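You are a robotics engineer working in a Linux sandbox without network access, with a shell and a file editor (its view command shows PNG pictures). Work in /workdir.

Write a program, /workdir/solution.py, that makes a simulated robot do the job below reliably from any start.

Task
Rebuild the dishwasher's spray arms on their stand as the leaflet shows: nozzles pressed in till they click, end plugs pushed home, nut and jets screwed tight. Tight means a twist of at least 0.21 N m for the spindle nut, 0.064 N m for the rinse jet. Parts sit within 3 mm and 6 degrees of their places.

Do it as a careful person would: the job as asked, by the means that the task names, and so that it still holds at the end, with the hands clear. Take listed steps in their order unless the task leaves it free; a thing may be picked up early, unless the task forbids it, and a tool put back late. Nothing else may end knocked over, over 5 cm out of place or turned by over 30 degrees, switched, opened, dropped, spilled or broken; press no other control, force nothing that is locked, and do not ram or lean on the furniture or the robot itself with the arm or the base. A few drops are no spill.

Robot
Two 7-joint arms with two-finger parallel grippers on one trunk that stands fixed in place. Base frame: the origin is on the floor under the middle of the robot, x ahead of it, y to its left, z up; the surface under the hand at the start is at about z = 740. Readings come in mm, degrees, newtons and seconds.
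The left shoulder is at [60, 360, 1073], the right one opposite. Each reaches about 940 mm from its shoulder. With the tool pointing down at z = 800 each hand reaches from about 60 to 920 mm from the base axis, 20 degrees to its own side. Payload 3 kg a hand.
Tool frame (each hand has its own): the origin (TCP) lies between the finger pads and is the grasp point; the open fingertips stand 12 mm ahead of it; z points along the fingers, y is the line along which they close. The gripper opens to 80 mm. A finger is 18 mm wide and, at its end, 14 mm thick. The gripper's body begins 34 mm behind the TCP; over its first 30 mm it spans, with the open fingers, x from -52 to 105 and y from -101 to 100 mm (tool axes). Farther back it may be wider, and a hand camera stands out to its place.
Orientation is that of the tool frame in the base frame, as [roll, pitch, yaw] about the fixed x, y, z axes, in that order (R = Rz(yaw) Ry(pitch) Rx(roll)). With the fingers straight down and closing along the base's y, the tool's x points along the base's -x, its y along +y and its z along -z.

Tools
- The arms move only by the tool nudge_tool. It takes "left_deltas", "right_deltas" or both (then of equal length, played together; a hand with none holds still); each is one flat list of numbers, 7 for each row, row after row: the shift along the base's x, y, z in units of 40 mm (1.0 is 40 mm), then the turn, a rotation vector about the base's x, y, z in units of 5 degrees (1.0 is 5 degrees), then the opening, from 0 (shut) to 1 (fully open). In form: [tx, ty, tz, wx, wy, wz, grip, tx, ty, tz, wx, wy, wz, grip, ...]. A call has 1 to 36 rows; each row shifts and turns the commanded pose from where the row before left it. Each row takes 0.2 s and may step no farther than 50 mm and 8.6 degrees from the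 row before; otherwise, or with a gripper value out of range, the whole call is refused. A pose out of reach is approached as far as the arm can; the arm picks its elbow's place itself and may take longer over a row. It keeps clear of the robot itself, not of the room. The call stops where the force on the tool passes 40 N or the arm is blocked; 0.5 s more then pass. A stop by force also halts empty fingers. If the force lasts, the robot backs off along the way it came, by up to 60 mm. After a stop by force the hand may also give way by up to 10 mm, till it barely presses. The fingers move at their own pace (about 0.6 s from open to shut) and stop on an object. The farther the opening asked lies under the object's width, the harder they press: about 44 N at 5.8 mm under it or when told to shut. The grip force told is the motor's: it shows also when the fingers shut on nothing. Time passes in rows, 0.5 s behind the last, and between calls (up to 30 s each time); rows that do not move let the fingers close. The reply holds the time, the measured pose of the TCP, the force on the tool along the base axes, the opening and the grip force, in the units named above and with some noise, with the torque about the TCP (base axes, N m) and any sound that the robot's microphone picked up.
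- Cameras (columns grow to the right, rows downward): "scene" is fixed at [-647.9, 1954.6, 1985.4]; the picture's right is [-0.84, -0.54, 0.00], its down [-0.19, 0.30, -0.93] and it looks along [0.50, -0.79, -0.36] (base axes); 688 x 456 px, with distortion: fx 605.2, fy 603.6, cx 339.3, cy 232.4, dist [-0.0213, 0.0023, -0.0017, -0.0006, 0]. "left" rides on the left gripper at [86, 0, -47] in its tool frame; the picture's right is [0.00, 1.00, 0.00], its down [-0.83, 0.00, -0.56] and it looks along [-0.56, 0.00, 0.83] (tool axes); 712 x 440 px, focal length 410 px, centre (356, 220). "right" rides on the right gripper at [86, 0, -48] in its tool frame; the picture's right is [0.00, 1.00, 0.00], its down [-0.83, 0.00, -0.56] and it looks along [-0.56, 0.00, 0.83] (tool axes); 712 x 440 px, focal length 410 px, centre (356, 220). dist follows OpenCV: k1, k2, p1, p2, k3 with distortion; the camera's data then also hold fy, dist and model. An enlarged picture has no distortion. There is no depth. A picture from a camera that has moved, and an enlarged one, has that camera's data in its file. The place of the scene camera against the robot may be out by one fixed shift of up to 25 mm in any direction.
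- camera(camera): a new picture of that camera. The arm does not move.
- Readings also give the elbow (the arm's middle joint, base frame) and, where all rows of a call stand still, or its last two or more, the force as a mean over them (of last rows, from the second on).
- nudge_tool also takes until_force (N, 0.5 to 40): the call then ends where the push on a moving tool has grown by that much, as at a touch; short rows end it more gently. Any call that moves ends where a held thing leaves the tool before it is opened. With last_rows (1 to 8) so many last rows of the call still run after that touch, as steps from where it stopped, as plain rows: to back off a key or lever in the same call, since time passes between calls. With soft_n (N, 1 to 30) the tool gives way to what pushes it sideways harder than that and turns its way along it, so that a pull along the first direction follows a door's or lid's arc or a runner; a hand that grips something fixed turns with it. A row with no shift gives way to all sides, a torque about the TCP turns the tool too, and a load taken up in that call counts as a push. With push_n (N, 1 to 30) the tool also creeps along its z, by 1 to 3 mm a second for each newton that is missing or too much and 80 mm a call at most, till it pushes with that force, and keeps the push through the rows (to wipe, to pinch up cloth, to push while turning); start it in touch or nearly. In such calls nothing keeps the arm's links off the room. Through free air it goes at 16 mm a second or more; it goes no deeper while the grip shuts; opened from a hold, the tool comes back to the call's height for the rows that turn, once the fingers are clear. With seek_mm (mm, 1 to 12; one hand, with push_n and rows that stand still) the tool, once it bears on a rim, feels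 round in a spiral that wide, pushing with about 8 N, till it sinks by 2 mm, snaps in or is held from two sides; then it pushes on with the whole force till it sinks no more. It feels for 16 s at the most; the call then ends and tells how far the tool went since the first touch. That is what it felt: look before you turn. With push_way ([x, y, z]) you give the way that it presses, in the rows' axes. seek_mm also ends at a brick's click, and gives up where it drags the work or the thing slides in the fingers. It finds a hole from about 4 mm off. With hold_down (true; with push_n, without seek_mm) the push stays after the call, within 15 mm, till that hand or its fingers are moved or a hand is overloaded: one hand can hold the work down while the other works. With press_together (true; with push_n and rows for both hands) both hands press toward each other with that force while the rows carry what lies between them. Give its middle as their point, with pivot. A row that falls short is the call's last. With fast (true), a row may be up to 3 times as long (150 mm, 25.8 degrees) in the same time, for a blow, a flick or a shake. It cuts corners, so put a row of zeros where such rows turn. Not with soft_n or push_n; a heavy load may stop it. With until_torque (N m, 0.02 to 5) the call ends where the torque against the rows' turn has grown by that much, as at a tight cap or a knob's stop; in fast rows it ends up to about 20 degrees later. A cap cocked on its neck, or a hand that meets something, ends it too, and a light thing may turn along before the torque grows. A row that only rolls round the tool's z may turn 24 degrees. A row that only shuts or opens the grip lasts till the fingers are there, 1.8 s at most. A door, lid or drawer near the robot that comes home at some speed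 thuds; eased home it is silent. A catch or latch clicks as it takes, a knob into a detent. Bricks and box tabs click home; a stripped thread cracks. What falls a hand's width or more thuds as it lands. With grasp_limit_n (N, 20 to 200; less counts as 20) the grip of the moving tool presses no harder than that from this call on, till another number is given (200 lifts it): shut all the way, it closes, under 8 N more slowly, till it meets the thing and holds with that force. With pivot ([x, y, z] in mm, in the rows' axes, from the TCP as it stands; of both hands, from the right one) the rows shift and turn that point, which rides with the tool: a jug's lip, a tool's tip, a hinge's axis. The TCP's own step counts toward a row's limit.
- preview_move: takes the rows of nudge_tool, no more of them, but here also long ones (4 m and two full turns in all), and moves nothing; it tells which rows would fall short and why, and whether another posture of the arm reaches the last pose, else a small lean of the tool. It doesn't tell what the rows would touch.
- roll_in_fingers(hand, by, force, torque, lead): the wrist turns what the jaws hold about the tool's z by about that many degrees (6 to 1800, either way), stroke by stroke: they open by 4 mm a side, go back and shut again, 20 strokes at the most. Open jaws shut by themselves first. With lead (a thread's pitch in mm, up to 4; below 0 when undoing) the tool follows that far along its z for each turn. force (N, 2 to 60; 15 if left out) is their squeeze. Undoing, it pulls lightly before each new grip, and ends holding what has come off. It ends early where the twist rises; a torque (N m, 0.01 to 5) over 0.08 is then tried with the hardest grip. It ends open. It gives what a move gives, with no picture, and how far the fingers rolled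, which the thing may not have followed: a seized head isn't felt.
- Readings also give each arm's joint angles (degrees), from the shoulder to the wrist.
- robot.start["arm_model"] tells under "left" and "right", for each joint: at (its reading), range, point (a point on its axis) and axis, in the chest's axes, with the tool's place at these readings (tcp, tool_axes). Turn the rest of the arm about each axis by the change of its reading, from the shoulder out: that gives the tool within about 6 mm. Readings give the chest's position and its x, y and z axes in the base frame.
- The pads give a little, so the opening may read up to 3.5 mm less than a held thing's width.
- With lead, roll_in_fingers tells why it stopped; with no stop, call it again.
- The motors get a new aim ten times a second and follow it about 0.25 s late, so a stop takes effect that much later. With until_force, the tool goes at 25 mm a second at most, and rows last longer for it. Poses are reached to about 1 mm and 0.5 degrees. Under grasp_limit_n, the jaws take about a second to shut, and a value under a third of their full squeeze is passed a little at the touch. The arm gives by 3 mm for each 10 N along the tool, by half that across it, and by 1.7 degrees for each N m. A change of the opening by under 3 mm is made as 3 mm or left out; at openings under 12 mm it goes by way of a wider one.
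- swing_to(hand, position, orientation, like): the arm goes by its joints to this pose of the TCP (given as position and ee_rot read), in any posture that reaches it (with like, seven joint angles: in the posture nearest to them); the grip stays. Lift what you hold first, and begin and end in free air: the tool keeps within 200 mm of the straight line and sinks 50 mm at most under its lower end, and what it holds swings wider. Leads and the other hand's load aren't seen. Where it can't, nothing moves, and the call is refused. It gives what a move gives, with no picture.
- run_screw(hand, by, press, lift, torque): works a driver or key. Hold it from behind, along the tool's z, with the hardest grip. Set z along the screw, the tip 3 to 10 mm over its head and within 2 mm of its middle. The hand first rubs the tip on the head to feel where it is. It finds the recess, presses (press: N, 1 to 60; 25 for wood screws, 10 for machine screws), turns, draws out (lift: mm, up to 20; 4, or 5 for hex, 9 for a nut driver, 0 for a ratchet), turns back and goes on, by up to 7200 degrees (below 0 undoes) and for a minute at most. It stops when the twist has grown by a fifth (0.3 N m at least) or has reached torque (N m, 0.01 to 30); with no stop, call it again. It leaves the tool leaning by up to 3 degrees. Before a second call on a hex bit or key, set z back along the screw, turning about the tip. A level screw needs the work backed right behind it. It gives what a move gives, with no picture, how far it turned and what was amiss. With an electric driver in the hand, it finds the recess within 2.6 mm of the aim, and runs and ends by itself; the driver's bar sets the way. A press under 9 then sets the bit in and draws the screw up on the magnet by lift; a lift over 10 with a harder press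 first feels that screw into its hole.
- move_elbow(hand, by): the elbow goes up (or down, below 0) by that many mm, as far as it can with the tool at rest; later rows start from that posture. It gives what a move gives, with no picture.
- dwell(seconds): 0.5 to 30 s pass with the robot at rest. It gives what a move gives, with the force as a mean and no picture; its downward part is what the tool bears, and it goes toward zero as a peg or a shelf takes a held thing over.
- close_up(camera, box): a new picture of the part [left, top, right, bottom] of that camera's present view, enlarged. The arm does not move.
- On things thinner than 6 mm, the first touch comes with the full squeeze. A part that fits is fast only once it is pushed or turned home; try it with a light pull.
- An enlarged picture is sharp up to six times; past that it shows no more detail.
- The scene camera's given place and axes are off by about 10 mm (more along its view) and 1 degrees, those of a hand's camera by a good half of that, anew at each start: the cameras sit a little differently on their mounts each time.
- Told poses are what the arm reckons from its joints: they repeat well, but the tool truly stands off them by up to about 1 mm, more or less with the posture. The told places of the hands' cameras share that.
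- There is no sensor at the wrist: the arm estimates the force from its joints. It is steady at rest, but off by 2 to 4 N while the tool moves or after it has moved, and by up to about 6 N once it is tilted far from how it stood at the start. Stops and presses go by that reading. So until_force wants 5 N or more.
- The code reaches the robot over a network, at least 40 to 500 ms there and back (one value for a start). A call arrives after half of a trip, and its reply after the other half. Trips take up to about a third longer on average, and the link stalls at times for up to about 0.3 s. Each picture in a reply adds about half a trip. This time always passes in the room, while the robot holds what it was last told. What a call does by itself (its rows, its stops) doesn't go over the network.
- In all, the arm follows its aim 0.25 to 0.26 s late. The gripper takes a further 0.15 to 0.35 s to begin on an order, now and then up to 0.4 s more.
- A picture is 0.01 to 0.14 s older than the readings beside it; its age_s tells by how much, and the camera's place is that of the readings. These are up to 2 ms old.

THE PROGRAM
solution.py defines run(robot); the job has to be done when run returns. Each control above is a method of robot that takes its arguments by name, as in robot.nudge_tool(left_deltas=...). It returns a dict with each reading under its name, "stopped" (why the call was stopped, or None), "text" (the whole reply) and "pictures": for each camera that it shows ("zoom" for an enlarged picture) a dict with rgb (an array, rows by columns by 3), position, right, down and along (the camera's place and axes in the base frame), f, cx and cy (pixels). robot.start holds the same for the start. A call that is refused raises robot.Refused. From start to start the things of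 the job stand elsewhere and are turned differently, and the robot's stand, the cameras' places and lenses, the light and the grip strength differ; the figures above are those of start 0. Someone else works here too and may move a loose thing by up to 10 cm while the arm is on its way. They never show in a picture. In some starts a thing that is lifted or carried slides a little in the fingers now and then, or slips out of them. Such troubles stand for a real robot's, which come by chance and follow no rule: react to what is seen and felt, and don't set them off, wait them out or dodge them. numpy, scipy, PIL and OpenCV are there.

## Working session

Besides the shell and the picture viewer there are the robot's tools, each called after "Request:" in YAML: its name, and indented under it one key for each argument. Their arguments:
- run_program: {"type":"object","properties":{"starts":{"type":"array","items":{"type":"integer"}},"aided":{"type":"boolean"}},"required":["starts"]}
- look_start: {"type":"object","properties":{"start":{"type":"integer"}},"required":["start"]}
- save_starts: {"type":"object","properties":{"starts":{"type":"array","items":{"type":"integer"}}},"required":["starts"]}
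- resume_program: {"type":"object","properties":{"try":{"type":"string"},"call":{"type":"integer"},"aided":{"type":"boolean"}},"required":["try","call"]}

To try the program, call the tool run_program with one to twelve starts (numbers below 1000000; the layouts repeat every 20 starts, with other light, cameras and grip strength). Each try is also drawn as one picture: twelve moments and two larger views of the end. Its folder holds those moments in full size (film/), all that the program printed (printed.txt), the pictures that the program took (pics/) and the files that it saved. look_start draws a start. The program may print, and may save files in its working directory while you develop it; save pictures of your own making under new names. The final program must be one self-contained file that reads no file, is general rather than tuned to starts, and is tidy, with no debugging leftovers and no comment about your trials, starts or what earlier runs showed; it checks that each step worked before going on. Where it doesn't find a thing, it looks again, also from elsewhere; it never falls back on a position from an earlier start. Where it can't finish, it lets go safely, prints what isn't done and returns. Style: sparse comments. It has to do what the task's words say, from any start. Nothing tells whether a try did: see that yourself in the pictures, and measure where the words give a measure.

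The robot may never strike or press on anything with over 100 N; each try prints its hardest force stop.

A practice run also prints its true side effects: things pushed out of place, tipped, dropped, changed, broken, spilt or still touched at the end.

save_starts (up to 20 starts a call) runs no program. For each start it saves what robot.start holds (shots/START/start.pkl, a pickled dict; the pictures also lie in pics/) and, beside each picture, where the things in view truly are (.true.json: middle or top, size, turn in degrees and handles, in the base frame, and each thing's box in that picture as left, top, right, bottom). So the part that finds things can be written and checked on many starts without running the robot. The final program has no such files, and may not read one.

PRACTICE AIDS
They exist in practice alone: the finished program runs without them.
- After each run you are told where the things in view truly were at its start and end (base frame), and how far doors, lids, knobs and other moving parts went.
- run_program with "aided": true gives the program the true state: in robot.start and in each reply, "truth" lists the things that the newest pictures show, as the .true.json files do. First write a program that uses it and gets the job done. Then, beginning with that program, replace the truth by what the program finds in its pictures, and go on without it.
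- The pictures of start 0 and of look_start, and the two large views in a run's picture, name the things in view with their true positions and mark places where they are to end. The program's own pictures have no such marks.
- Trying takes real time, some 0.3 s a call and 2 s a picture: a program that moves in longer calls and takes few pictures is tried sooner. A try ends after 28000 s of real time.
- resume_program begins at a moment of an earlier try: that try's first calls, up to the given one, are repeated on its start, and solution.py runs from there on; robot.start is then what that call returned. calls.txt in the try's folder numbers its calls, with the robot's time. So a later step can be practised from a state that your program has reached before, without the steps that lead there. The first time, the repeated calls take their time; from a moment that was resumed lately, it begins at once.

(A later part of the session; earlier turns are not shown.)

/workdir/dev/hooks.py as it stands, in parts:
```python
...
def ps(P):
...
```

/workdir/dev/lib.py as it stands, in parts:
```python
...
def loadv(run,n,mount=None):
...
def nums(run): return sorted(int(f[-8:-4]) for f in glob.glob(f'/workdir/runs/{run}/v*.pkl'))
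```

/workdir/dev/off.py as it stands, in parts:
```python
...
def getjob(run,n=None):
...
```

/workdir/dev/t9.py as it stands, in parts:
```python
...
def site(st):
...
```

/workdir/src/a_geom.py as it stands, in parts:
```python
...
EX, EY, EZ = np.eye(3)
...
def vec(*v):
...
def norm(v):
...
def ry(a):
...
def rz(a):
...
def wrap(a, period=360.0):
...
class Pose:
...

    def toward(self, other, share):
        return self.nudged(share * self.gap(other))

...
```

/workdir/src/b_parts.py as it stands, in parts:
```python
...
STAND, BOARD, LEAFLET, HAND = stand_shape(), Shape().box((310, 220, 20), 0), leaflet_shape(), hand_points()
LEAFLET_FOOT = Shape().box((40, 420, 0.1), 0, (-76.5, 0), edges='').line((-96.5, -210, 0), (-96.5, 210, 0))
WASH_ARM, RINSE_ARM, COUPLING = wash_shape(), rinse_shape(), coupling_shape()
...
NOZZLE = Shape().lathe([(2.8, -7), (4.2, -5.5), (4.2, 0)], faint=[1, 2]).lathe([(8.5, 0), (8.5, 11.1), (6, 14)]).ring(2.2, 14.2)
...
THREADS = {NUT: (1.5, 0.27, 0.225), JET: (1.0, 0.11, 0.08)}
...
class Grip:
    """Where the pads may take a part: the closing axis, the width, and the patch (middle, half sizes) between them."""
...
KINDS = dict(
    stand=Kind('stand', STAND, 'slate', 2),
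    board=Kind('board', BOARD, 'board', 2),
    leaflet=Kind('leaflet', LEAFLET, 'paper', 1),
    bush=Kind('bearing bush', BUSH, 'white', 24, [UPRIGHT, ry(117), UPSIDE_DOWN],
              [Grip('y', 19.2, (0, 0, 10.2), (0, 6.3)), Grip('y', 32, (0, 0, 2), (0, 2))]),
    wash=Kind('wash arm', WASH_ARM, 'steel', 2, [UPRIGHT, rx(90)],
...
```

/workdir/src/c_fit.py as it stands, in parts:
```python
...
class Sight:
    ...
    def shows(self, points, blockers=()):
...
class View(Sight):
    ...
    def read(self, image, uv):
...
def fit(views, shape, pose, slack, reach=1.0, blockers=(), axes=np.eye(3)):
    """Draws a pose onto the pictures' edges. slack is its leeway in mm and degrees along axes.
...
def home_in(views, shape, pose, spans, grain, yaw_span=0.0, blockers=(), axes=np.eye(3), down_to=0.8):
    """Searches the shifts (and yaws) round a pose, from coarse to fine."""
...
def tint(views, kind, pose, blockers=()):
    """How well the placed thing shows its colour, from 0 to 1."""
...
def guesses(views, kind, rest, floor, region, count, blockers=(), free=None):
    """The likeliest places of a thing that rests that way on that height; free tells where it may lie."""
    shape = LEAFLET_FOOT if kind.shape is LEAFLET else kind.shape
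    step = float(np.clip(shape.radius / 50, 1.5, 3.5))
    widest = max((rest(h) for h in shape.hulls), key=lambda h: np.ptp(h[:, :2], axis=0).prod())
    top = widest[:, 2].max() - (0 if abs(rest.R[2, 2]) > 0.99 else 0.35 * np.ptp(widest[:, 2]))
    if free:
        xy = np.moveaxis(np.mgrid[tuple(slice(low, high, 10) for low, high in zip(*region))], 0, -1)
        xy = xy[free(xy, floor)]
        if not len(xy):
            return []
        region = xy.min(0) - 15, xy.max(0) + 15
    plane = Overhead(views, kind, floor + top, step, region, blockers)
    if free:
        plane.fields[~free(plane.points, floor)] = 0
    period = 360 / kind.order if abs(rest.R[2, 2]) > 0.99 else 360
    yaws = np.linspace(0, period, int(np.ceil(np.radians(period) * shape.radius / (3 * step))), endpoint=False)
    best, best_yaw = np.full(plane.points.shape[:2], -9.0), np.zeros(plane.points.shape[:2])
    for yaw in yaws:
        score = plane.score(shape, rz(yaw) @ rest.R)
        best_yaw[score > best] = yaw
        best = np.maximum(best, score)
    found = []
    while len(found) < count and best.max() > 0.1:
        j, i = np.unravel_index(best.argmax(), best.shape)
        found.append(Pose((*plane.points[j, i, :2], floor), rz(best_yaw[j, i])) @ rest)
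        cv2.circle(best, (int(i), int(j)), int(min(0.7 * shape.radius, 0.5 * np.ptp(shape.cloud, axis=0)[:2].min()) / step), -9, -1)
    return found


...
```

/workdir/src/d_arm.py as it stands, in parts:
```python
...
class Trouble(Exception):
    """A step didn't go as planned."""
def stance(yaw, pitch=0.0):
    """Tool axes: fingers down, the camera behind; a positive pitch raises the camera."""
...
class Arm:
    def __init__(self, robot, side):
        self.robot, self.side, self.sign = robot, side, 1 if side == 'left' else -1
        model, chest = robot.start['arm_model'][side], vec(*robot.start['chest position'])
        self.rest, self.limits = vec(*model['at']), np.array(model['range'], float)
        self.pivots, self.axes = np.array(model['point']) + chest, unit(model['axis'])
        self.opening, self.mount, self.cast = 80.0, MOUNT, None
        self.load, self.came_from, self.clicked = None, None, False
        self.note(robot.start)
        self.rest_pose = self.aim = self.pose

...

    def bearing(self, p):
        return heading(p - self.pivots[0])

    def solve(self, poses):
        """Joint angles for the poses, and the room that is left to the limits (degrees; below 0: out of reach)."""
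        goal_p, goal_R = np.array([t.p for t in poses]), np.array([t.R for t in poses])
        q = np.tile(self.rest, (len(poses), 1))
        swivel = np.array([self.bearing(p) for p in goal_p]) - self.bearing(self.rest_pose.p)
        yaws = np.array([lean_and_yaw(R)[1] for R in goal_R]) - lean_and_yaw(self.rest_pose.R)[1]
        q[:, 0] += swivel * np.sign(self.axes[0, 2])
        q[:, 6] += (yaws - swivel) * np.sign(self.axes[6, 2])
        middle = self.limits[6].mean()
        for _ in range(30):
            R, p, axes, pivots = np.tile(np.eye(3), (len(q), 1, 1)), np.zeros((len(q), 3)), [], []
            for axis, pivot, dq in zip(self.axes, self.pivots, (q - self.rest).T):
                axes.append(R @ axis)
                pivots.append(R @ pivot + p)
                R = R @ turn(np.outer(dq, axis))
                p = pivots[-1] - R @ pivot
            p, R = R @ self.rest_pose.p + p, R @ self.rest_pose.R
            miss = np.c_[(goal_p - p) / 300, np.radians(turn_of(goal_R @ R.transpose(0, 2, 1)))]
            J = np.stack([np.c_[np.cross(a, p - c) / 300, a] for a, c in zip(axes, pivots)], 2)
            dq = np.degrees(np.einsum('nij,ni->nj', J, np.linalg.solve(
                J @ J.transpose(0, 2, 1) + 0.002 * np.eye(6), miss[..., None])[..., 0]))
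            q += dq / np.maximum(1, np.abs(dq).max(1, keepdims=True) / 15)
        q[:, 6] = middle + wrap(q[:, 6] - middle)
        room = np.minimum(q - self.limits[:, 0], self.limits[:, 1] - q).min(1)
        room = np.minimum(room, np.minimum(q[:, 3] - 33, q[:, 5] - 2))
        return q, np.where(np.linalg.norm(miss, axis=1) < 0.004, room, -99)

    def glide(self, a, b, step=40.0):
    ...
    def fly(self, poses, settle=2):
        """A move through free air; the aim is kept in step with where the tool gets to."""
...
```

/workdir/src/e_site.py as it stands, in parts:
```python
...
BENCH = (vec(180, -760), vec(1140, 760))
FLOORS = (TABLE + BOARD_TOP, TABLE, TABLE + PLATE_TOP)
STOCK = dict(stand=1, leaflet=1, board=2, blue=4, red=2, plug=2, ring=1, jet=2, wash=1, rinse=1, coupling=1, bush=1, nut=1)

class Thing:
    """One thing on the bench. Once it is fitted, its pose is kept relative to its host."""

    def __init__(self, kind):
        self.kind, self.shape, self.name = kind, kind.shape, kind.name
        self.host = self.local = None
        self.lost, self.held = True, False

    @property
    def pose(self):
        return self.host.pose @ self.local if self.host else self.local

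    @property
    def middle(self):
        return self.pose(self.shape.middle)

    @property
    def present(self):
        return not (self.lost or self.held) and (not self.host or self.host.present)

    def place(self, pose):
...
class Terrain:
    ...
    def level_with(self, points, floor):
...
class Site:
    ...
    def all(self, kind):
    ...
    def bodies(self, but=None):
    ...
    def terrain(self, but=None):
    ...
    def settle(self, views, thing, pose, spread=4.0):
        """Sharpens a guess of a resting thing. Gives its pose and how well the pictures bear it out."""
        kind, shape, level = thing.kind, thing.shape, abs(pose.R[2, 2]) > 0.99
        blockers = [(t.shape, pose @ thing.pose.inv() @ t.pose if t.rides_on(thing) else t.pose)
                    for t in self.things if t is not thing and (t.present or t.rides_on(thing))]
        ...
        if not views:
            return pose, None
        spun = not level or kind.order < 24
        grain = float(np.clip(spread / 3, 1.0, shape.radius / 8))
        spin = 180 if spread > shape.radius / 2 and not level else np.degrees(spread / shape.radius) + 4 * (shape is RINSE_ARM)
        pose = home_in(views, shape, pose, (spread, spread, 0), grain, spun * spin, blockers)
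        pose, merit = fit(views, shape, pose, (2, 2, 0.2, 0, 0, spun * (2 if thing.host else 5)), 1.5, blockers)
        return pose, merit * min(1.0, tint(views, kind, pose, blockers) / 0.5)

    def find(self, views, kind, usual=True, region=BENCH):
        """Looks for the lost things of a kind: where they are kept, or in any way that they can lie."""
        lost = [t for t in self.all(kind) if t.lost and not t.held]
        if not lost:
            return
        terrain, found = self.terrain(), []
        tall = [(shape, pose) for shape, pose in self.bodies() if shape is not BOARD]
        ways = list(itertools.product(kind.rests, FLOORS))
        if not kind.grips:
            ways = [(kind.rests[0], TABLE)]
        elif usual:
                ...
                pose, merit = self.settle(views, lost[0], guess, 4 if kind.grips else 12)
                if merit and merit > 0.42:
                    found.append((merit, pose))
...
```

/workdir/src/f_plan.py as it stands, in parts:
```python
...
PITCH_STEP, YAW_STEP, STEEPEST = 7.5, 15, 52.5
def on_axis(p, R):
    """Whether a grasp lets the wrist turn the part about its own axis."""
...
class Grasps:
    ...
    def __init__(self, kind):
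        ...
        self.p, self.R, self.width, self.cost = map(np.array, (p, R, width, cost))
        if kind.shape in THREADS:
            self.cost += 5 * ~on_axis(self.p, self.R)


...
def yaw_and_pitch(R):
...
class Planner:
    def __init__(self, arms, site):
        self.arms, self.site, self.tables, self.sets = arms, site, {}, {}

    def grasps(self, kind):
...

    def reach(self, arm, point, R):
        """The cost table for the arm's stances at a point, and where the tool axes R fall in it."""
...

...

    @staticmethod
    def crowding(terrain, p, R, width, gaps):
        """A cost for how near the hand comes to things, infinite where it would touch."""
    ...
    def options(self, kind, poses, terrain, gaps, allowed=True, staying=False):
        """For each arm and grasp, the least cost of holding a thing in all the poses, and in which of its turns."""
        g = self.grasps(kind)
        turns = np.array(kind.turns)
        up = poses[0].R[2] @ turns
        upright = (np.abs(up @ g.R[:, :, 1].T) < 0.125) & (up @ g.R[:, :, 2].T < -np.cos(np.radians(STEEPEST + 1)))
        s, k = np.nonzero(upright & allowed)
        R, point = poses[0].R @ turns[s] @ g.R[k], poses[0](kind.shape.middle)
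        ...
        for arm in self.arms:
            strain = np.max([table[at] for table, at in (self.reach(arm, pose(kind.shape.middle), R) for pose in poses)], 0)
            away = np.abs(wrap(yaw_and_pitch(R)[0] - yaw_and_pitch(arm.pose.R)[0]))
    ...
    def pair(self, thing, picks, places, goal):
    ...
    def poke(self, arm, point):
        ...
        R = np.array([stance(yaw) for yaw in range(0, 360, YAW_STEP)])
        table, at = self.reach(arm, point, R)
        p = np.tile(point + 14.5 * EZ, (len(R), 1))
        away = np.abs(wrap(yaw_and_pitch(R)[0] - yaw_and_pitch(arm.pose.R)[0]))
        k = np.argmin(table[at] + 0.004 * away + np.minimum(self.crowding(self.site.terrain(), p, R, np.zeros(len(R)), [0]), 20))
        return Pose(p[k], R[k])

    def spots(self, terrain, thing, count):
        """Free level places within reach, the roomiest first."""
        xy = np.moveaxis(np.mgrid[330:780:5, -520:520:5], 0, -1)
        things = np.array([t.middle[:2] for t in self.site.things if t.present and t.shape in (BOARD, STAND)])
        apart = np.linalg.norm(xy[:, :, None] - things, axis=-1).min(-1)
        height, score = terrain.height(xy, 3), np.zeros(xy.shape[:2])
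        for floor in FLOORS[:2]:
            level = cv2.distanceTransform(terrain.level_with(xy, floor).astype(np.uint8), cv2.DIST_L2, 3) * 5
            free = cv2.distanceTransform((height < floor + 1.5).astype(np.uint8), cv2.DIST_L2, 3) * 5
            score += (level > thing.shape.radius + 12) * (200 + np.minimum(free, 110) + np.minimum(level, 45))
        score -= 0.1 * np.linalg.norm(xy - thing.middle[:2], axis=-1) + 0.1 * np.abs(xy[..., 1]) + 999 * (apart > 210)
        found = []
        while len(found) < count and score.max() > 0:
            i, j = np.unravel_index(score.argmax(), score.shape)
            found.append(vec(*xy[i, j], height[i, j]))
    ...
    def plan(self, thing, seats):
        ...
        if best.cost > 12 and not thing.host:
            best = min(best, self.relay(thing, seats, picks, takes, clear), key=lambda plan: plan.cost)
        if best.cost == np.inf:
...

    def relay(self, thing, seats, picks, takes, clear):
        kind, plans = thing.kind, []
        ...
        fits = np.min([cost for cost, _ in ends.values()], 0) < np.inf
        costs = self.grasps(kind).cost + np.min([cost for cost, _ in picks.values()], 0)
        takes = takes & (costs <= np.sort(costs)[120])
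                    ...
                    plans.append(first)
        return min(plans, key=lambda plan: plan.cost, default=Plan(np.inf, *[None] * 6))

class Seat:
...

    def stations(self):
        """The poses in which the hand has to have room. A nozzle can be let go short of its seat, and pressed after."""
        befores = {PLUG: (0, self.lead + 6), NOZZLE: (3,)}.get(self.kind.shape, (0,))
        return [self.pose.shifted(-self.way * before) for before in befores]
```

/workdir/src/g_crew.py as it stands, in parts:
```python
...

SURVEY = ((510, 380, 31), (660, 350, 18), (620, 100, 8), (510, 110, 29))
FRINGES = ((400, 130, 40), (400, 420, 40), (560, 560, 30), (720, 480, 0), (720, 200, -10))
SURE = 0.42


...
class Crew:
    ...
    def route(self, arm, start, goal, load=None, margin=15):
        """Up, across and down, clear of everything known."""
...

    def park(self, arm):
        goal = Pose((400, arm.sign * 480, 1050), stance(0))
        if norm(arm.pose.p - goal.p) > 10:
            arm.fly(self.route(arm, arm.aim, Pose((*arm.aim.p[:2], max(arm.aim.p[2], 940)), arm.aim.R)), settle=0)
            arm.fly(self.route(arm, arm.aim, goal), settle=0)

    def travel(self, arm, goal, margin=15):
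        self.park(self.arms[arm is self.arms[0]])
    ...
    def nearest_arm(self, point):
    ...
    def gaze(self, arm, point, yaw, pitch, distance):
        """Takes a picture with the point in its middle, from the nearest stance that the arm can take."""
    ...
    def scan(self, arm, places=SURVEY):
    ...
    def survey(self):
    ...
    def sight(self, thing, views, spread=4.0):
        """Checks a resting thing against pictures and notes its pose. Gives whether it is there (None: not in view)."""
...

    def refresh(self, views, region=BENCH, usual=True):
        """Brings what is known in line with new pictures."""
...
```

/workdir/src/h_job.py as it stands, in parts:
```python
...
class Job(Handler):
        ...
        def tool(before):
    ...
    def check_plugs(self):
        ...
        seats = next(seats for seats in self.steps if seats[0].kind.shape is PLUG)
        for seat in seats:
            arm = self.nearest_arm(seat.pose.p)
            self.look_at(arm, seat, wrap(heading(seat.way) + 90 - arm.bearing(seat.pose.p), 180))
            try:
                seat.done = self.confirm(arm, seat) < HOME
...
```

View /tmp/m.png

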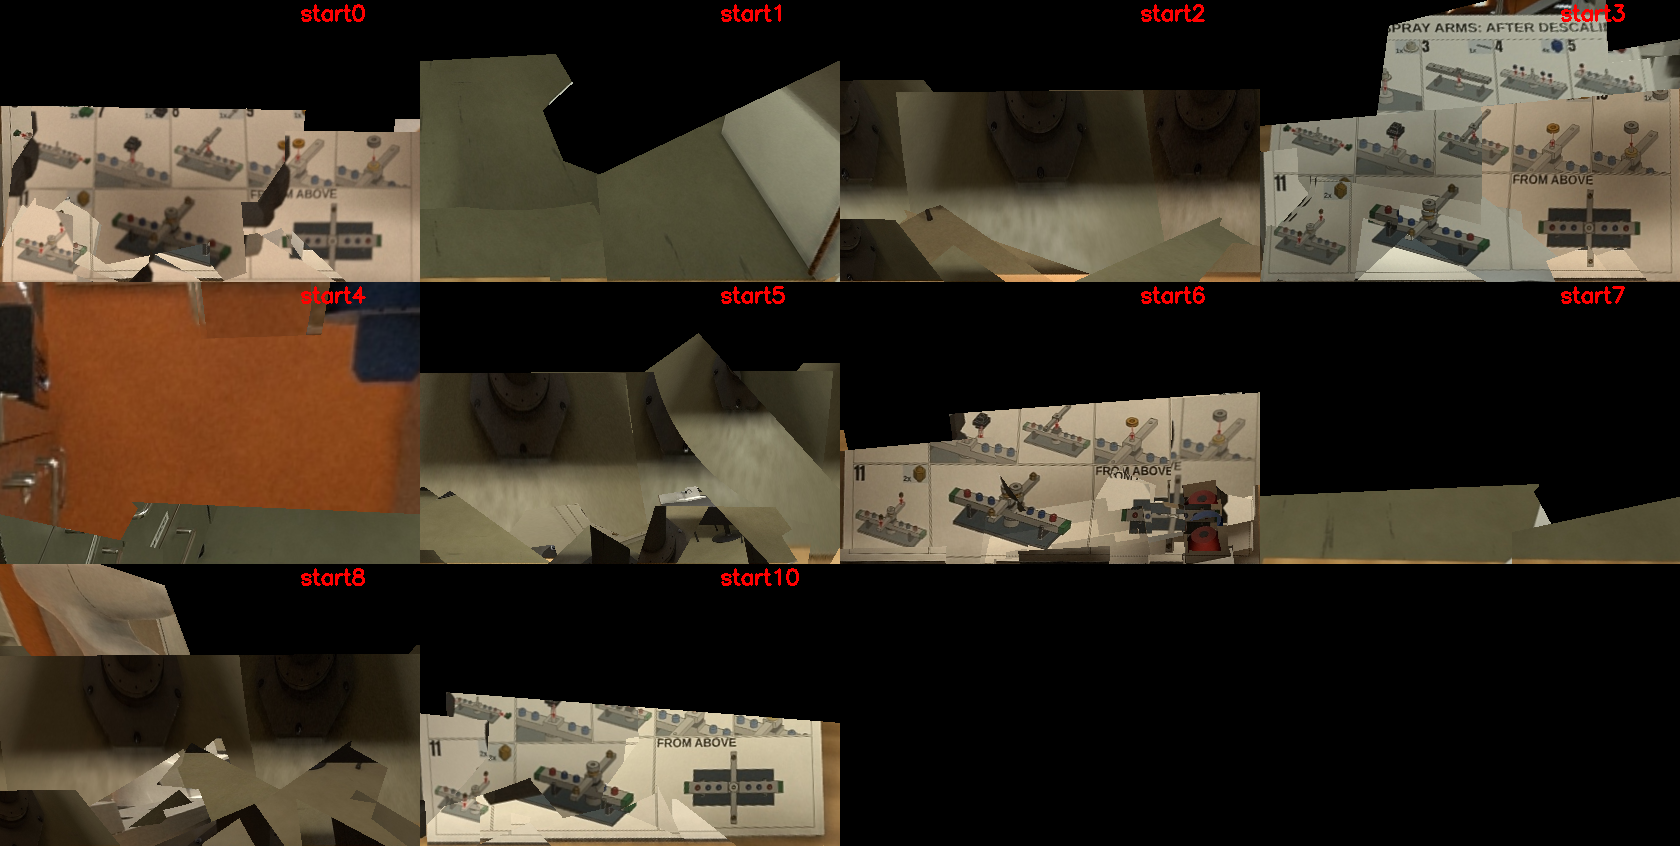

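```bash
cd /workdir; cat > /tmp/a.py <<'E'
exec(open('/workdir/dev/off.py').read())
for s in (0,1,2,3,4,5,6,7,8,10):
    run=f'025_start{s}'; job=getjob(run); L=job.site.all(KINDS['leaflet'])[0]
    seen=[(k,t) for k in nums(run) for t in loadv(run,k).truth or [] if 'leaflet' in t['name']]
    print(s, L.pose and ps(L.pose), seen and (seen[0][1]['centre'],seen[0][1]['yaw'],[k for k,_ in seen][:10]), nums(run)[:16])
E
python3 /tmp/a.py; grep -h "found leaflet" runs/025_start*/log.txt; ls runs/025_start1 | grep -v "^v0\|^s0"
```

```text
0 [ 876.9 -143.9  740. ] z[0. 0. 1.] yaw 1.1 ([874.0, -144.0, 873.0], -89.0, [8, 10, 16, 18, 20, 34, 36, 38, 44, 45]) [6, 8, 10, 12, 14, 16, 18, 20, 24, 26, 28, 30, 32, 34, 36, 38]
1 [700.  743.8 740. ] z[0. 0. 1.] yaw 89.7 [] [6, 8, 10, 12, 14, 16, 18, 20, 24, 26, 28, 30, 32, 34, 36, 38]
2 [334.5 -73.3 740. ] z[0. 0. 1.] yaw -180.0 ([980.0, -81.0, 873.0], -88.0, [86, 88, 89, 90, 99]) [6, 8, 10, 12, 14, 16, 18, 20, 24, 26, 28, 30, 32, 34, 36, 38]
3 [874.8  31.2 740. ] z[0. 0. 1.] yaw -8.3 ([871.0, 31.0, 873.0], -98.0, [125, 126, 133, 403, 423, 549]) [6, 8, 10, 12, 14, 16, 18, 20, 24, 26, 28, 30, 32, 34, 36, 38]
4 [ 592.9 -764.6  740. ] z[0. 0. 1.] yaw -90.0 ([925.0, -69.0, 873.0], -96.0, [18, 187, 221, 222, 223, 225, 226, 227]) [6, 8, 10, 12, 14, 16, 18, 20, 24, 26, 28, 30, 32, 34, 36, 38]
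5 [334.5  24.9 740. ] z[0. 0. 1.] yaw 179.9 [] [6, 8, 10, 12, 14, 16, 18, 20, 24, 26, 28, 30, 32, 34, 36, 38]
6 [904.  148.3 740. ] z[0. 0. 1.] yaw -6.7 [] [6, 8, 10, 12, 14, 16, 18, 20, 24, 26, 28, 30, 32, 34, 36, 38]
7 [589.6 744.3 740. ] z[0. 0. 1.] yaw 90.0 [] [6, 8, 10, 12, 14, 16, 18, 20, 24, 26, 28, 30, 32, 34, 36, 38]
8 [333.7  -8.2 740. ] z[0. 0. 1.] yaw 179.8 [] [6, 8, 10, 12, 14, 16, 18, 20, 24, 26, 28, 30, 32, 34, 36, 38]
10 [931.5  72.3 740.1] z[0. 0. 1.] yaw 7.4 ([928.0, 71.0, 873.0], -83.0, [237, 238, 246]) [6, 8, 10, 12, 14, 16, 18, 20, 24, 26, 28, 30, 32, 34, 36, 38]
[40 74s] found leaflet [ 876.9 -143.9  740. ] z[0. 0. 1.] yaw 1.1 0.84
[40 70s] found leaflet [700.  743.8 740. ] z[0. 0. 1.] yaw 89.7 0.83
[40 79s] found leaflet [931.5  72.3 740.1] z[0. 0. 1.] yaw 7.4 0.85
[40 81s] found leaflet [334.5 -73.3 740. ] z[0. 0. 1.] yaw -180.0 0.69
[40 69s] found leaflet [874.8  31.2 740. ] z[0. 0. 1.] yaw -8.3 0.79
[40 72s] found leaflet [ 592.9 -764.6  740. ] z[0. 0. 1.] yaw -90.0 0.49
[40 82s] found leaflet [334.5  24.9 740. ] z[0. 0. 1.] yaw 179.9 0.69
[40 84s] found leaflet [904.  148.3 740. ] z[0. 0. 1.] yaw -6.7 0.85
[40 76s] found leaflet [589.6 744.3 740. ] z[0. 0. 1.] yaw 90.0 0.57
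[40 90s] found leaflet [333.7  -8.2 740. ] z[0. 0. 1.] yaw 179.8 0.52
calls.txt
draw.pkl
film
film.png
log.txt
pics
printed.txt
solution.py
```

```bash
cd /workdir; rm -rf /tmp/src_bak3; cp -r src /tmp/src_bak3; python3 - <<'E'
import re
def sub(f,a,b):
    s=open(f).read(); assert s.count(a)==1,(f,a,s.count(a)); open(f,'w').write(s.replace(a,b))
sub('src/c_fit.py',"""    best, best_yaw = np.full(plane.points.shape[:2], -9.0), np.zeros(plane.points.shape[:2])
""","""    if shape is LEAFLET_FOOT:
        yaws = yaws[np.abs(wrap(yaws)) < 50]
    best, best_yaw = np.full(plane.points.shape[:2], -9.0), np.zeros(plane.points.shape[:2])
""")
sub('src/e_site.py',"STOCK = dict(stand=1, leaflet=1, board=2,","STOCK = dict(stand=1, board=2, leaflet=1,")
E
cat > /tmp/a.py <<'E'
exec(open('/workdir/dev/off.py').read())
for s in (0,1,2,3,4,5,6,7,8,10):
    run=f'025_start{s}'; d=pickle.load(open(sorted(glob.glob(f'runs/{run}/s0*survey.pkl'))[0],'rb'))
    mounts=dict(zip(('right','left'),(Pose(*a[0]) for a in d['arms'])))
    ns=nums(run)[:16]; V=[]
    for k in ns:
        v=loadv(run,k); v.camera=v.tool@mounts[v.side]; v.cast=d['arms'][v.side=='left'][1]; V.append(v)
    print('start',s)
    for views in (V[:4]+V[8:12],V):
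        site=Site()
        for t in site.things:
            if t.shape in (STAND,BOARD):
                k=next(k for k,x in enumerate(d['things']) if x[0]==t.name); t.place(Pose(*d['things'][k][1])); 
                if views is V or t.shape is BOARD and 0: pass
                d['things'].append(d['things'].pop(k))
        t0=time.time(); site.find(views,KINDS['leaflet']); print(round(time.time()-t0,1))
E
python3 /tmp/a.py
```

```text
start 0
[0 0s] found leaflet [ 876.9 -143.9  740. ] z[0. 0. 1.] yaw 1.1 0.84
1.6
[0 0s] found leaflet [ 876.8 -144.2  739.9] z[0. 0. 1.] yaw 1.1 0.83
2.6
start 1
[0 0s] found leaflet [914.8  76.  740.1] z[0. 0. 1.] yaw 4.3 0.78
1.5
[0 0s] found leaflet [914.7  75.2 739.8] z[0. 0. 1.] yaw 4.1 0.78
2.2
start 2
[0 0s] found leaflet [471.4 -76.5 740. ] z[0. 0. 1.] yaw 0.3 0.47
1.5
[0 0s] found leaflet [471.4 -76.5 740. ] z[0. 0. 1.] yaw 0.3 0.47
1.6
start 3
[0 0s] found leaflet [874.8  31.2 740. ] z[0. 0. 1.] yaw -8.3 0.79
1.6
[0 0s] found leaflet [874.8  31.4 740. ] z[0. 0. 1.] yaw -8.3 0.8
2.1
start 4
[0 0s] found leaflet [928.3 -69.5 740. ] z[0. 0. 1.] yaw -5.7 0.86
1.5
[0 0s] found leaflet [927.5 -77.6 739.8] z[0. 0. 1.] yaw -5.8 0.77
2.7
start 5
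[0 0s] found leaflet [477.8 -79.4 740. ] z[0. 0. 1.] yaw 0.4 0.44
1.4
[0 0s] found leaflet [477.8 -79.4 740. ] z[0. 0. 1.] yaw 0.4 0.44
1.6
start 6
[0 0s] found leaflet [904.  148.3 740. ] z[0. 0. 1.] yaw -6.7 0.85
1.5
[0 0s] found leaflet [904.2 148.9 739.9] z[0. 0. 1.] yaw -6.7 0.78
2.5
start 7
[0 0s] found leaflet [916.2  90.2 740. ] z[0. 0. 1.] yaw 12.5 0.78
1.3
[0 0s] found leaflet [915.7  92.2 740. ] z[0. 0. 1.] yaw 12.5 0.76
2.0
start 8
1.3
1.5
start 10
[0 0s] found leaflet [931.5  72.3 740.1] z[0. 0. 1.] yaw 7.4 0.85
1.5
[0 0s] found leaflet [931.8  71.7 739.9] z[0. 0. 1.] yaw 7.5 0.84
2.2
```

```bash
cd /workdir; cat > /tmp/a.py <<'E'
exec(open('/workdir/dev/off.py').read())
job=getjob('025_start2')
for arm in job.arms:
    P=[Pose((x,arm.sign*y,1060),stance(0,p)) for x,y,p in SURVEY+FRINGES+((650,100,-15),(620,100,-15),(620,100,-20),(650,100,-20))]+[Pose((330,arm.sign*700,1100),stance(arm.sign*y)) for y in (0,30,50)]
    q,r=arm.solve(P)
    for p,a,b in zip(P,q,r): print(p.p,np.round(yaw_and_pitch(p.R)),np.round(a),round(b))
E
python3 /tmp/a.py; python3 - <<'E'
import cv2,numpy as np
ims=[cv2.resize(cv2.imread(f'/workdir/shots/{s}/pics/000_scene.png'),None,fx=.5,fy=.5,interpolation=cv2.INTER_AREA) for s in range(20)]
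cv2.imwrite('/tmp/m.png',np.vstack([np.hstack(ims[k:k+5]) for k in range(0,20,5)]))
E
```

```text
[ 510. -380. 1060.] [-0. 31.] [ -7.   4.   5. 113.  -1.  94.  -2.] 61
[ 660. -350. 1060.] [-0. 18.] [-3. 21.  5. 89. -1. 88.  2.] 56
[ 620. -100. 1060.] [-0.  8.] [20. 17.  5. 96.  2. 74. 24.] 63
[ 510. -110. 1060.] [-0. 29.] [ 21.  11.   4. 103.  11.  92.  23.] 70
[ 400. -130. 1060.] [-0. 40.] [ 24.  -0.   2. 120.  16.  97.  22.] 54
[ 400. -420. 1060.] [-0. 40.] [-14.  -8.   6. 129.  -4.  99.  -7.] 45
[ 560. -560. 1060.] [-0. 30.] [-23.  17.   6.  95. -10.  97. -16.] 62
[ 720. -480. 1060.] [-0.  0.] [-15.  22.   5.  90.  -2.  68.  -9.] 57
[ 720. -200. 1060.] [ -0. -10.] [10. 18.  5. 98. -5. 54. 17.] 52
[ 650. -100. 1060.] [ -0. -15.] [ 21.  11.   5. 110. -10.  46.  31.] 44
[ 620. -100. 1060.] [ -0. -15.] [ 21.   6.   5. 116. -10.  44.  33.] 42
[ 620. -100. 1060.] [ -0. -20.] [ 22.   5.   5. 120. -15.  38.  37.] 36
[ 650. -100. 1060.] [ -0. -20.] [ 21.   9.   4. 114. -14.  39.  35.] 37
[ 330. -700. 1100.] [-0.  0.] [-57. -21.   5. 136.   2.  65. -53.] 38
[ 330. -700. 1100.] [-30.   0.] [-57. -21.   5. 136.   2.  65. -23.] 38
[ 330. -700. 1100.] [-50.   0.] [-57. -21.   5. 136.   2.  65.  -3.] 38
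[ 510.  380. 1060.] [-0. 31.] [ -8.   4.   6. 113.  -1.  94.  -2.] 61
[ 660.  350. 1060.] [-0. 18.] [-4. 21.  6. 89. -2. 88.  2.] 56
[ 620.  100. 1060.] [-0.  8.] [19. 17.  5. 96.  2. 74. 24.] 63
[ 510.  110. 1060.] [-0. 29.] [ 22.  11.   3. 104.  11.  92.  22.] 70
[ 400.  130. 1060.] [-0. 40.] [ 26.  -0.  -0. 120.  16.  97.  22.] 54
[ 400.  420. 1060.] [-0. 40.] [-15.  -8.   7. 129.  -4.  99.  -7.] 45
[ 560.  560. 1060.] [-0. 30.] [-25.  17.   8.  95. -11.  97. -15.] 62
[ 720.  480. 1060.] [-0.  0.] [-15.  22.   6.  90.  -2.  68.  -9.] 57
[ 720.  200. 1060.] [ -0. -10.] [ 9. 18.  6. 98. -5. 54. 17.] 52
[ 650.  100. 1060.] [ -0. -15.] [ 19.  11.   6. 110. -10.  46.  31.] 44
[ 620.  100. 1060.] [ -0. -15.] [ 20.   6.   7. 116. -10.  44.  33.] 42
[ 620.  100. 1060.] [ -0. -20.] [ 20.   5.   7. 120. -15.  38.  37.] 36
[ 650.  100. 1060.] [ -0. -20.] [ 19.   9.   6. 114. -15.  39.  35.] 37
[ 330.  700. 1100.] [-0.  0.] [-57. -21.   5. 136.   2.  65. -53.] 38
[ 330.  700. 1100.] [30. -0.] [-57. -21.   5. 136.   2.  65. -23.] 38
[ 330.  700. 1100.] [50. -0.] [-57. -21.   5. 136.   2.  65.  -3.] 38
```

View /tmp/m.png

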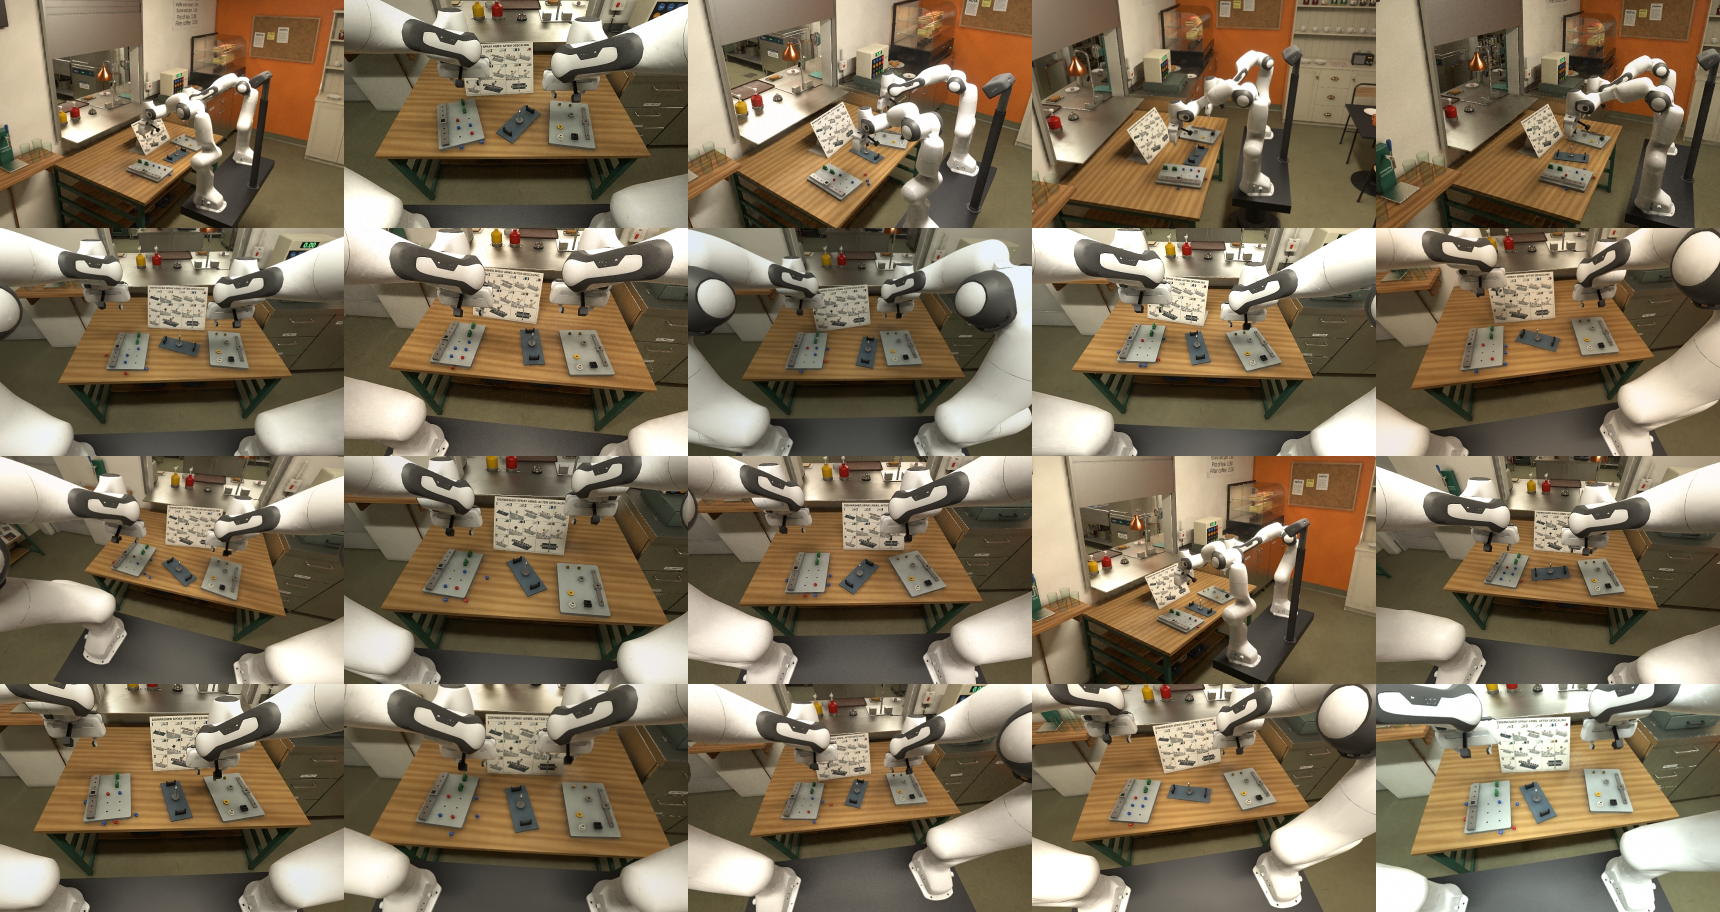

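```bash
cd /workdir; cat > dev/sub.py <<'E'
def sub(f,a,b):
    f='/workdir/src/'+[x for x in __import__('os').listdir('/workdir/src') if x.startswith(f+'_')][0]
    s=open(f).read(); assert s.count(a)==1,(f,a,s.count(a)); open(f,'w').write(s.replace(a,b))
def between(f,a,b,new):
    f='/workdir/src/'+[x for x in __import__('os').listdir('/workdir/src') if x.startswith(f+'_')][0]
    s=open(f).read(); assert s.count(a)==1,(f,a,s.count(a)); i=s.index(a); j=s.index(b,i+1) if b else len(s); open(f,'w').write(s[:i]+new+s[j:])
E
python3 - <<'E'
exec(open('/workdir/dev/sub.py').read())
# arm
sub('d',"""        self.load, self.came_from, self.clicked = None, None, False
""","""        self.load, self.came_from, self.clicked = None, None, False
        self.home = Pose((330, self.sign * 700, 1100), stance(self.sign * 30))
""")
sub('d',"""        room = np.minimum(room, np.minimum(q[:, 3] - 33, q[:, 5] - 2))
        return q, np.where(np.linalg.norm(miss, axis=1) < 0.004, room, -99)
""","""        # Keep away from a stretched elbow, from a wrist that would flip, and from the other hand's resting place.
        room = np.min([room, q[:, 3] - 33, 80 - np.abs(q[:, 4]), q[:, 5] - 6], 0)
        apart = np.linalg.norm(goal_p[:, :2] - self.home.p[:2] * (1, -1), axis=1) > 340
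        return q, np.where(apart & (np.linalg.norm(miss, axis=1) < 0.004), room, -99)
""")
sub('d',"""    def bearing(self, p):""","""    @property
    def parked(self):
        return norm(self.pose.p - self.home.p) < 10

    def bearing(self, p):""")
# site
between('e',"        spun = not level or kind.order < 24","    def find(",'''        spun = not level or kind.order < 24
        grain = float(np.clip(spread / 3, 1.0, shape.radius / 8))
        spin = spun * min(30, np.degrees(spread / shape.radius) + 4 * (shape is RINSE_ARM))

        def match(yaw):
            guess = pose.spun(yaw, shape.middle)
            guess = home_in(views, shape, guess, (spread, spread, 0), grain, spin, blockers)
            seen, merit = fit(views, shape, guess, (2, 2, 0.2, 0, 0, spun * (2 if thing.host else 5)), 1.5, blockers)
            return seen, merit * min(1.0, tint(views, kind, seen, blockers) / 0.5)

        found = [match(0)]
        if found[0][1] < 0.6 and not (level or thing.host) and spread > shape.radius / 2:
            found += map(match, range(45, 360, 45))
        return max(found, key=lambda f: f[1])

''')
sub('a',"""    def toward(self, other, share):""","""    def turned(self, R, about):
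        return Pose(about + R @ (self.p - about), R @ self.R)

    def spun(self, yaw, own_point):
        return self.turned(rz(yaw), self(own_point))

    def toward(self, other, share):""")
sub('e',"""    def find(self, views, kind, usual=True, region=BENCH):""","""    def find(self, views, kind, usual=True, region=BENCH, least=SURE):""")
sub('e',"merit and merit > 0.42:","merit and merit > (0.6 if kind.shape is LEAFLET else least):")
sub('e',"STOCK = dict(","SURE = 0.42\nSTOCK = dict(")
sub('g',"SURE = 0.42\n","")
sub('g',"SURVEY = ((510, 380, 31), (660, 350, 18), (620, 100, 8),","SURVEY = ((510, 380, 31), (660, 350, 18), (600, 100, -20), (620, 100, 8),")
between('g',"    def park(self, arm):","    def travel(",'''    def park(self, arm):
        if not arm.parked:
            arm.fly(self.route(arm, arm.aim, Pose((*arm.aim.p[:2], max(arm.aim.p[2], 940)), arm.aim.R)), settle=0)
            arm.fly(self.route(arm, arm.aim, arm.home), settle=0)

''')
between('g',"    def refresh(self",None,'''    def refresh(self, views, wanted=None, region=BENCH, least=SURE):
        """Brings what is known in line with new pictures. A wanted thing is looked for in any way that it can lie."""
        doubted = []
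        for thing in self.site.things:
            if thing.present and not thing.host and thing.shape is not LEAFLET:
                core = thing.pose(thing.kind.core)
                plain = [v for v in views if v.shows(core, self.site.bodies(but=thing)).mean() > 0.6]
                if plain and not self.sight(thing, plain):
                    doubted.append(thing)
        for thing in doubted:
            thing.lost = True
        for kind in map(KINDS.get, STOCK):
            sought = bool(wanted) and kind is wanted.kind
            self.site.find(views, kind, not wanted, region, least if sought or not wanted else 0.6)
        for thing in doubted:
            thing.lost = False

    def search(self, thing, views=()):
        """Looks for a lost thing: round its last place from several sides, then all over the bench."""
        views = list(views)
        if thing.pose:
            last, reach = thing.middle, 130 + thing.shape.radius
            last[2] = min(last[2], FLOORS[0])
            region = np.maximum(last[:2] - reach, BENCH[0]), np.minimum(last[:2] + reach, BENCH[1])
            arm = next((arm for arm in self.arms if arm.load), None) or self.nearest_arm(last)
            arm.opening = 0.0 if arm.load else 80.0
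            for yaw in (0, 60, -60):
                views.append(self.gaze(arm, last, yaw, 15, 350))
                self.refresh(views, thing, region, SURE + 0.12)
                if not thing.lost:
                    return
        if not any(arm.load for arm in self.arms):
            for places, least in ((SURVEY, SURE + 0.1), (FRINGES, SURE + 0.1), (SURVEY, SURE)):
                self.refresh([view for arm in self.arms for view in self.scan(arm, places)], thing, least=least)
                if not thing.lost:
                    return
        raise Trouble(f'could not find the {thing.name}')
''')
# planner
sub('f',"""        if kind.shape in THREADS:
            self.cost += 5 * ~on_axis(self.p, self.R)
""","""        self.turns = np.array(kind.turns)
        if kind.shape in THREADS:
            self.cost += 5 * ~on_axis(self.p, self.R)

    def from_above(self, pose):
        \"\"\"For each turn of the part and each grasp, whether the jaws close level and point down.\"\"\"
        up = pose.R[2] @ self.turns
        return (np.abs(up @ self.R[:, :, 1].T) < 0.125) & (up @ self.R[:, :, 2].T < -np.cos(np.radians(STEEPEST + 1)))
""")
sub('f',"self.arms, self.site, self.tables, self.sets = arms, site, {}, {}","self.arms, self.site, self.tables, self.sets, self.failures = arms, site, {}, {}, []")
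between('f',"    def reach(self","    @staticmethod",'''    def strain(self, arm, point, R):
        """A cost for each of the tool axes R at a point: how near the arm comes to its limits, and how it has fared there."""
        key = arm.side, *np.round(point / 12)
        pitches = np.arange(-STEEPEST, STEEPEST + 1, PITCH_STEP)
        if key not in self.tables:
            stances = [stance(y, p) for y in range(0, 360, YAW_STEP) for p in pitches]
            room = arm.solve([Pose(point - 8 * S[:, 2] + 6 * EZ, S) for S in stances])[1].reshape(-1, len(pitches))
            self.tables[key] = np.where(room < 4, np.inf, 0.08 * np.maximum(0, 22 - room) + 0.002 * np.maximum(0, 60 - room))
        yaw, pitch = yaw_and_pitch(R)
        cost = self.tables[key][np.round(yaw / YAW_STEP).astype(int) % (360 // YAW_STEP),
                                np.clip(np.round((pitch + STEEPEST) / PITCH_STEP).astype(int), 0, len(pitches) - 1)]
        for which, where, (bad_yaw, bad_pitch), penalty in self.failures:
            if which is arm and norm(where - point) < 15:
                off = np.maximum(np.abs(wrap(yaw - bad_yaw)) / YAW_STEP, np.abs(pitch - bad_pitch) / PITCH_STEP)
                cost = cost + np.where(off < 0.6, penalty, 0) + 1.5 * (off < 1.6)
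        return cost

    def shun(self, arm, point, R, cost):
        """Notes a stance that didn't work, so that another is tried next."""
        self.failures.append((arm, point, yaw_and_pitch(R), cost))

''')
between('f',"        turns = np.array(kind.turns)\n        up","        s, k = np.nonzero",'''        turns, upright = g.turns, g.from_above(poses[0])
''')
sub('f',"np.max([table[at] for table, at in (self.reach(arm, pose(kind.shape.middle), R) for pose in poses)], 0)","np.max([self.strain(arm, pose(kind.shape.middle), R) for pose in poses], 0)")
sub('f',"        table, at = self.reach(arm, point, R)\n","")
sub('f',"""        k = np.argmin(table[at] + 0.004 * away + np.minimum(self.crowding(self.site.terrain(), p, R, np.zeros(len(R)), [0]), 20))
""","""        crowding = self.crowding(self.site.terrain(), p, R, np.zeros(len(R)), [0])
        k = np.argmin(self.strain(arm, point, R) + 0.004 * away + np.minimum(crowding, 20))
""")
between('f',"    def spots(self","        found = []",'''    def spots(self, terrain, thing, count):
        """Free level places, the roomiest first. The bench is only known to go as far as the large things on it."""
        corner = vec(300, -520)
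        xy = np.moveaxis(np.mgrid[corner[0]:780:5, corner[1]:520:5], 0, -1)
        large = np.vstack([pose(shape.cloud)[:, :2] for shape, pose in self.site.bodies() if shape in (BOARD, STAND)])
        bench = np.zeros(xy.shape[:2], np.uint8)
        cv2.fillConvexPoly(bench, cv2.convexHull(np.round((large - corner)[:, ::-1] / 5).astype(np.int32)), 1)
        height, score = terrain.height(xy, 3), np.zeros(xy.shape[:2])
        for floor in FLOORS[:2]:
            level = cv2.distanceTransform(bench & terrain.level_with(xy, floor), cv2.DIST_L2, 3) * 5
            free = cv2.distanceTransform((height < floor + 1.5).astype(np.uint8), cv2.DIST_L2, 3) * 5
            score += (level > min(thing.shape.radius + 14, 40)) * (200 + np.minimum(free, 110) + np.minimum(level, 45))
        score -= 0.1 * np.linalg.norm(xy - thing.middle[:2], axis=-1) + 0.1 * np.abs(xy[..., 1])
''')
sub('f',"min(thing.shape.radius + 14, 40)","thing.shape.radius + 14")
sub('f',"""        for seat in seats:
            plans.append(self.pair(thing, picks, self.options(kind, seat.stations(), clear, [0, 3], takes), seat.pose))
            plans[-1].seat = seat
""","""        for seat, lenient in itertools.product(seats, (False, True) if kind.shape is NOZZLE else (True,)):
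            plan = self.pair(thing, picks, self.options(kind, seat.stations(lenient), clear, [0, 3], takes), seat.pose)
            plan.seat, plan.cost = seat, plan.cost + 1.5 * (lenient and kind.shape is NOZZLE)
            plans.append(plan)
""")
between('f',"        costs = self.grasps(kind).cost + np.min","        return min(plans, key=lambda plan: plan.cost, default",'''        g, spots = self.grasps(kind), self.spots(clear, thing, 4)
        for laid, rest in kind.lays:
            costs = g.cost + np.min([cost for cost, _ in picks.values()], 0) + np.where(g.from_above(laid).any(0), 0, np.inf)
            takes = costs <= min(np.sort(costs)[120], 99)
            period = 360 / kind.order if abs(rest.R[2, 2]) > 0.99 else 360
            tipped = abs(rest.R[2, 2] - thing.pose.R[2, 2]) > 0.3
            for spot, yaw in itertools.product(spots, np.arange(0, period, 30)) if takes.any() else ():
                there = Pose(spot, rz(yaw))
                first = self.pair(thing, picks, self.options(kind, [there @ laid], clear, [3], takes), there @ laid)
                if first.cost < np.inf:
                    then = self.pair(thing, self.options(kind, [there @ rest], clear, [3], fits), ends, Pose())
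                    first.cost += 2 + min(then.cost, 60 if tipped else np.inf)
                    first.lands = there @ rest
                    plans.append(first)
''')
sub('f',"self.relay(thing, seats, picks, takes, clear)","self.relay(thing, seats, picks, clear)")
sub('f',"def relay(self, thing, seats, picks, takes, clear):","def relay(self, thing, seats, picks, clear):")
sub('f',"def stations(self):","def stations(self, lenient=True):")
sub('f',"NOZZLE: (3,)}","NOZZLE: (3 * lenient,)}")
sub('b',"[Grip('y', 19.2, (0, 0, 10.2), (0, 6.3)), Grip('y', 32, (0, 0, 2), (0, 2))]),","[Grip('y', 19.2, (0, 0, 10.2), (0, 6.3)), Grip('y', 32, (0, 0, 2), (0, 2))], lays=[(ry(117), ry(117))]),")
E
grep -n "reach(" src/*.py; grep -n "usual=" src/*.py
```

```text
src/e_site.py:111:    def find(self, views, kind, usual=True, region=BENCH, least=SURE):
```

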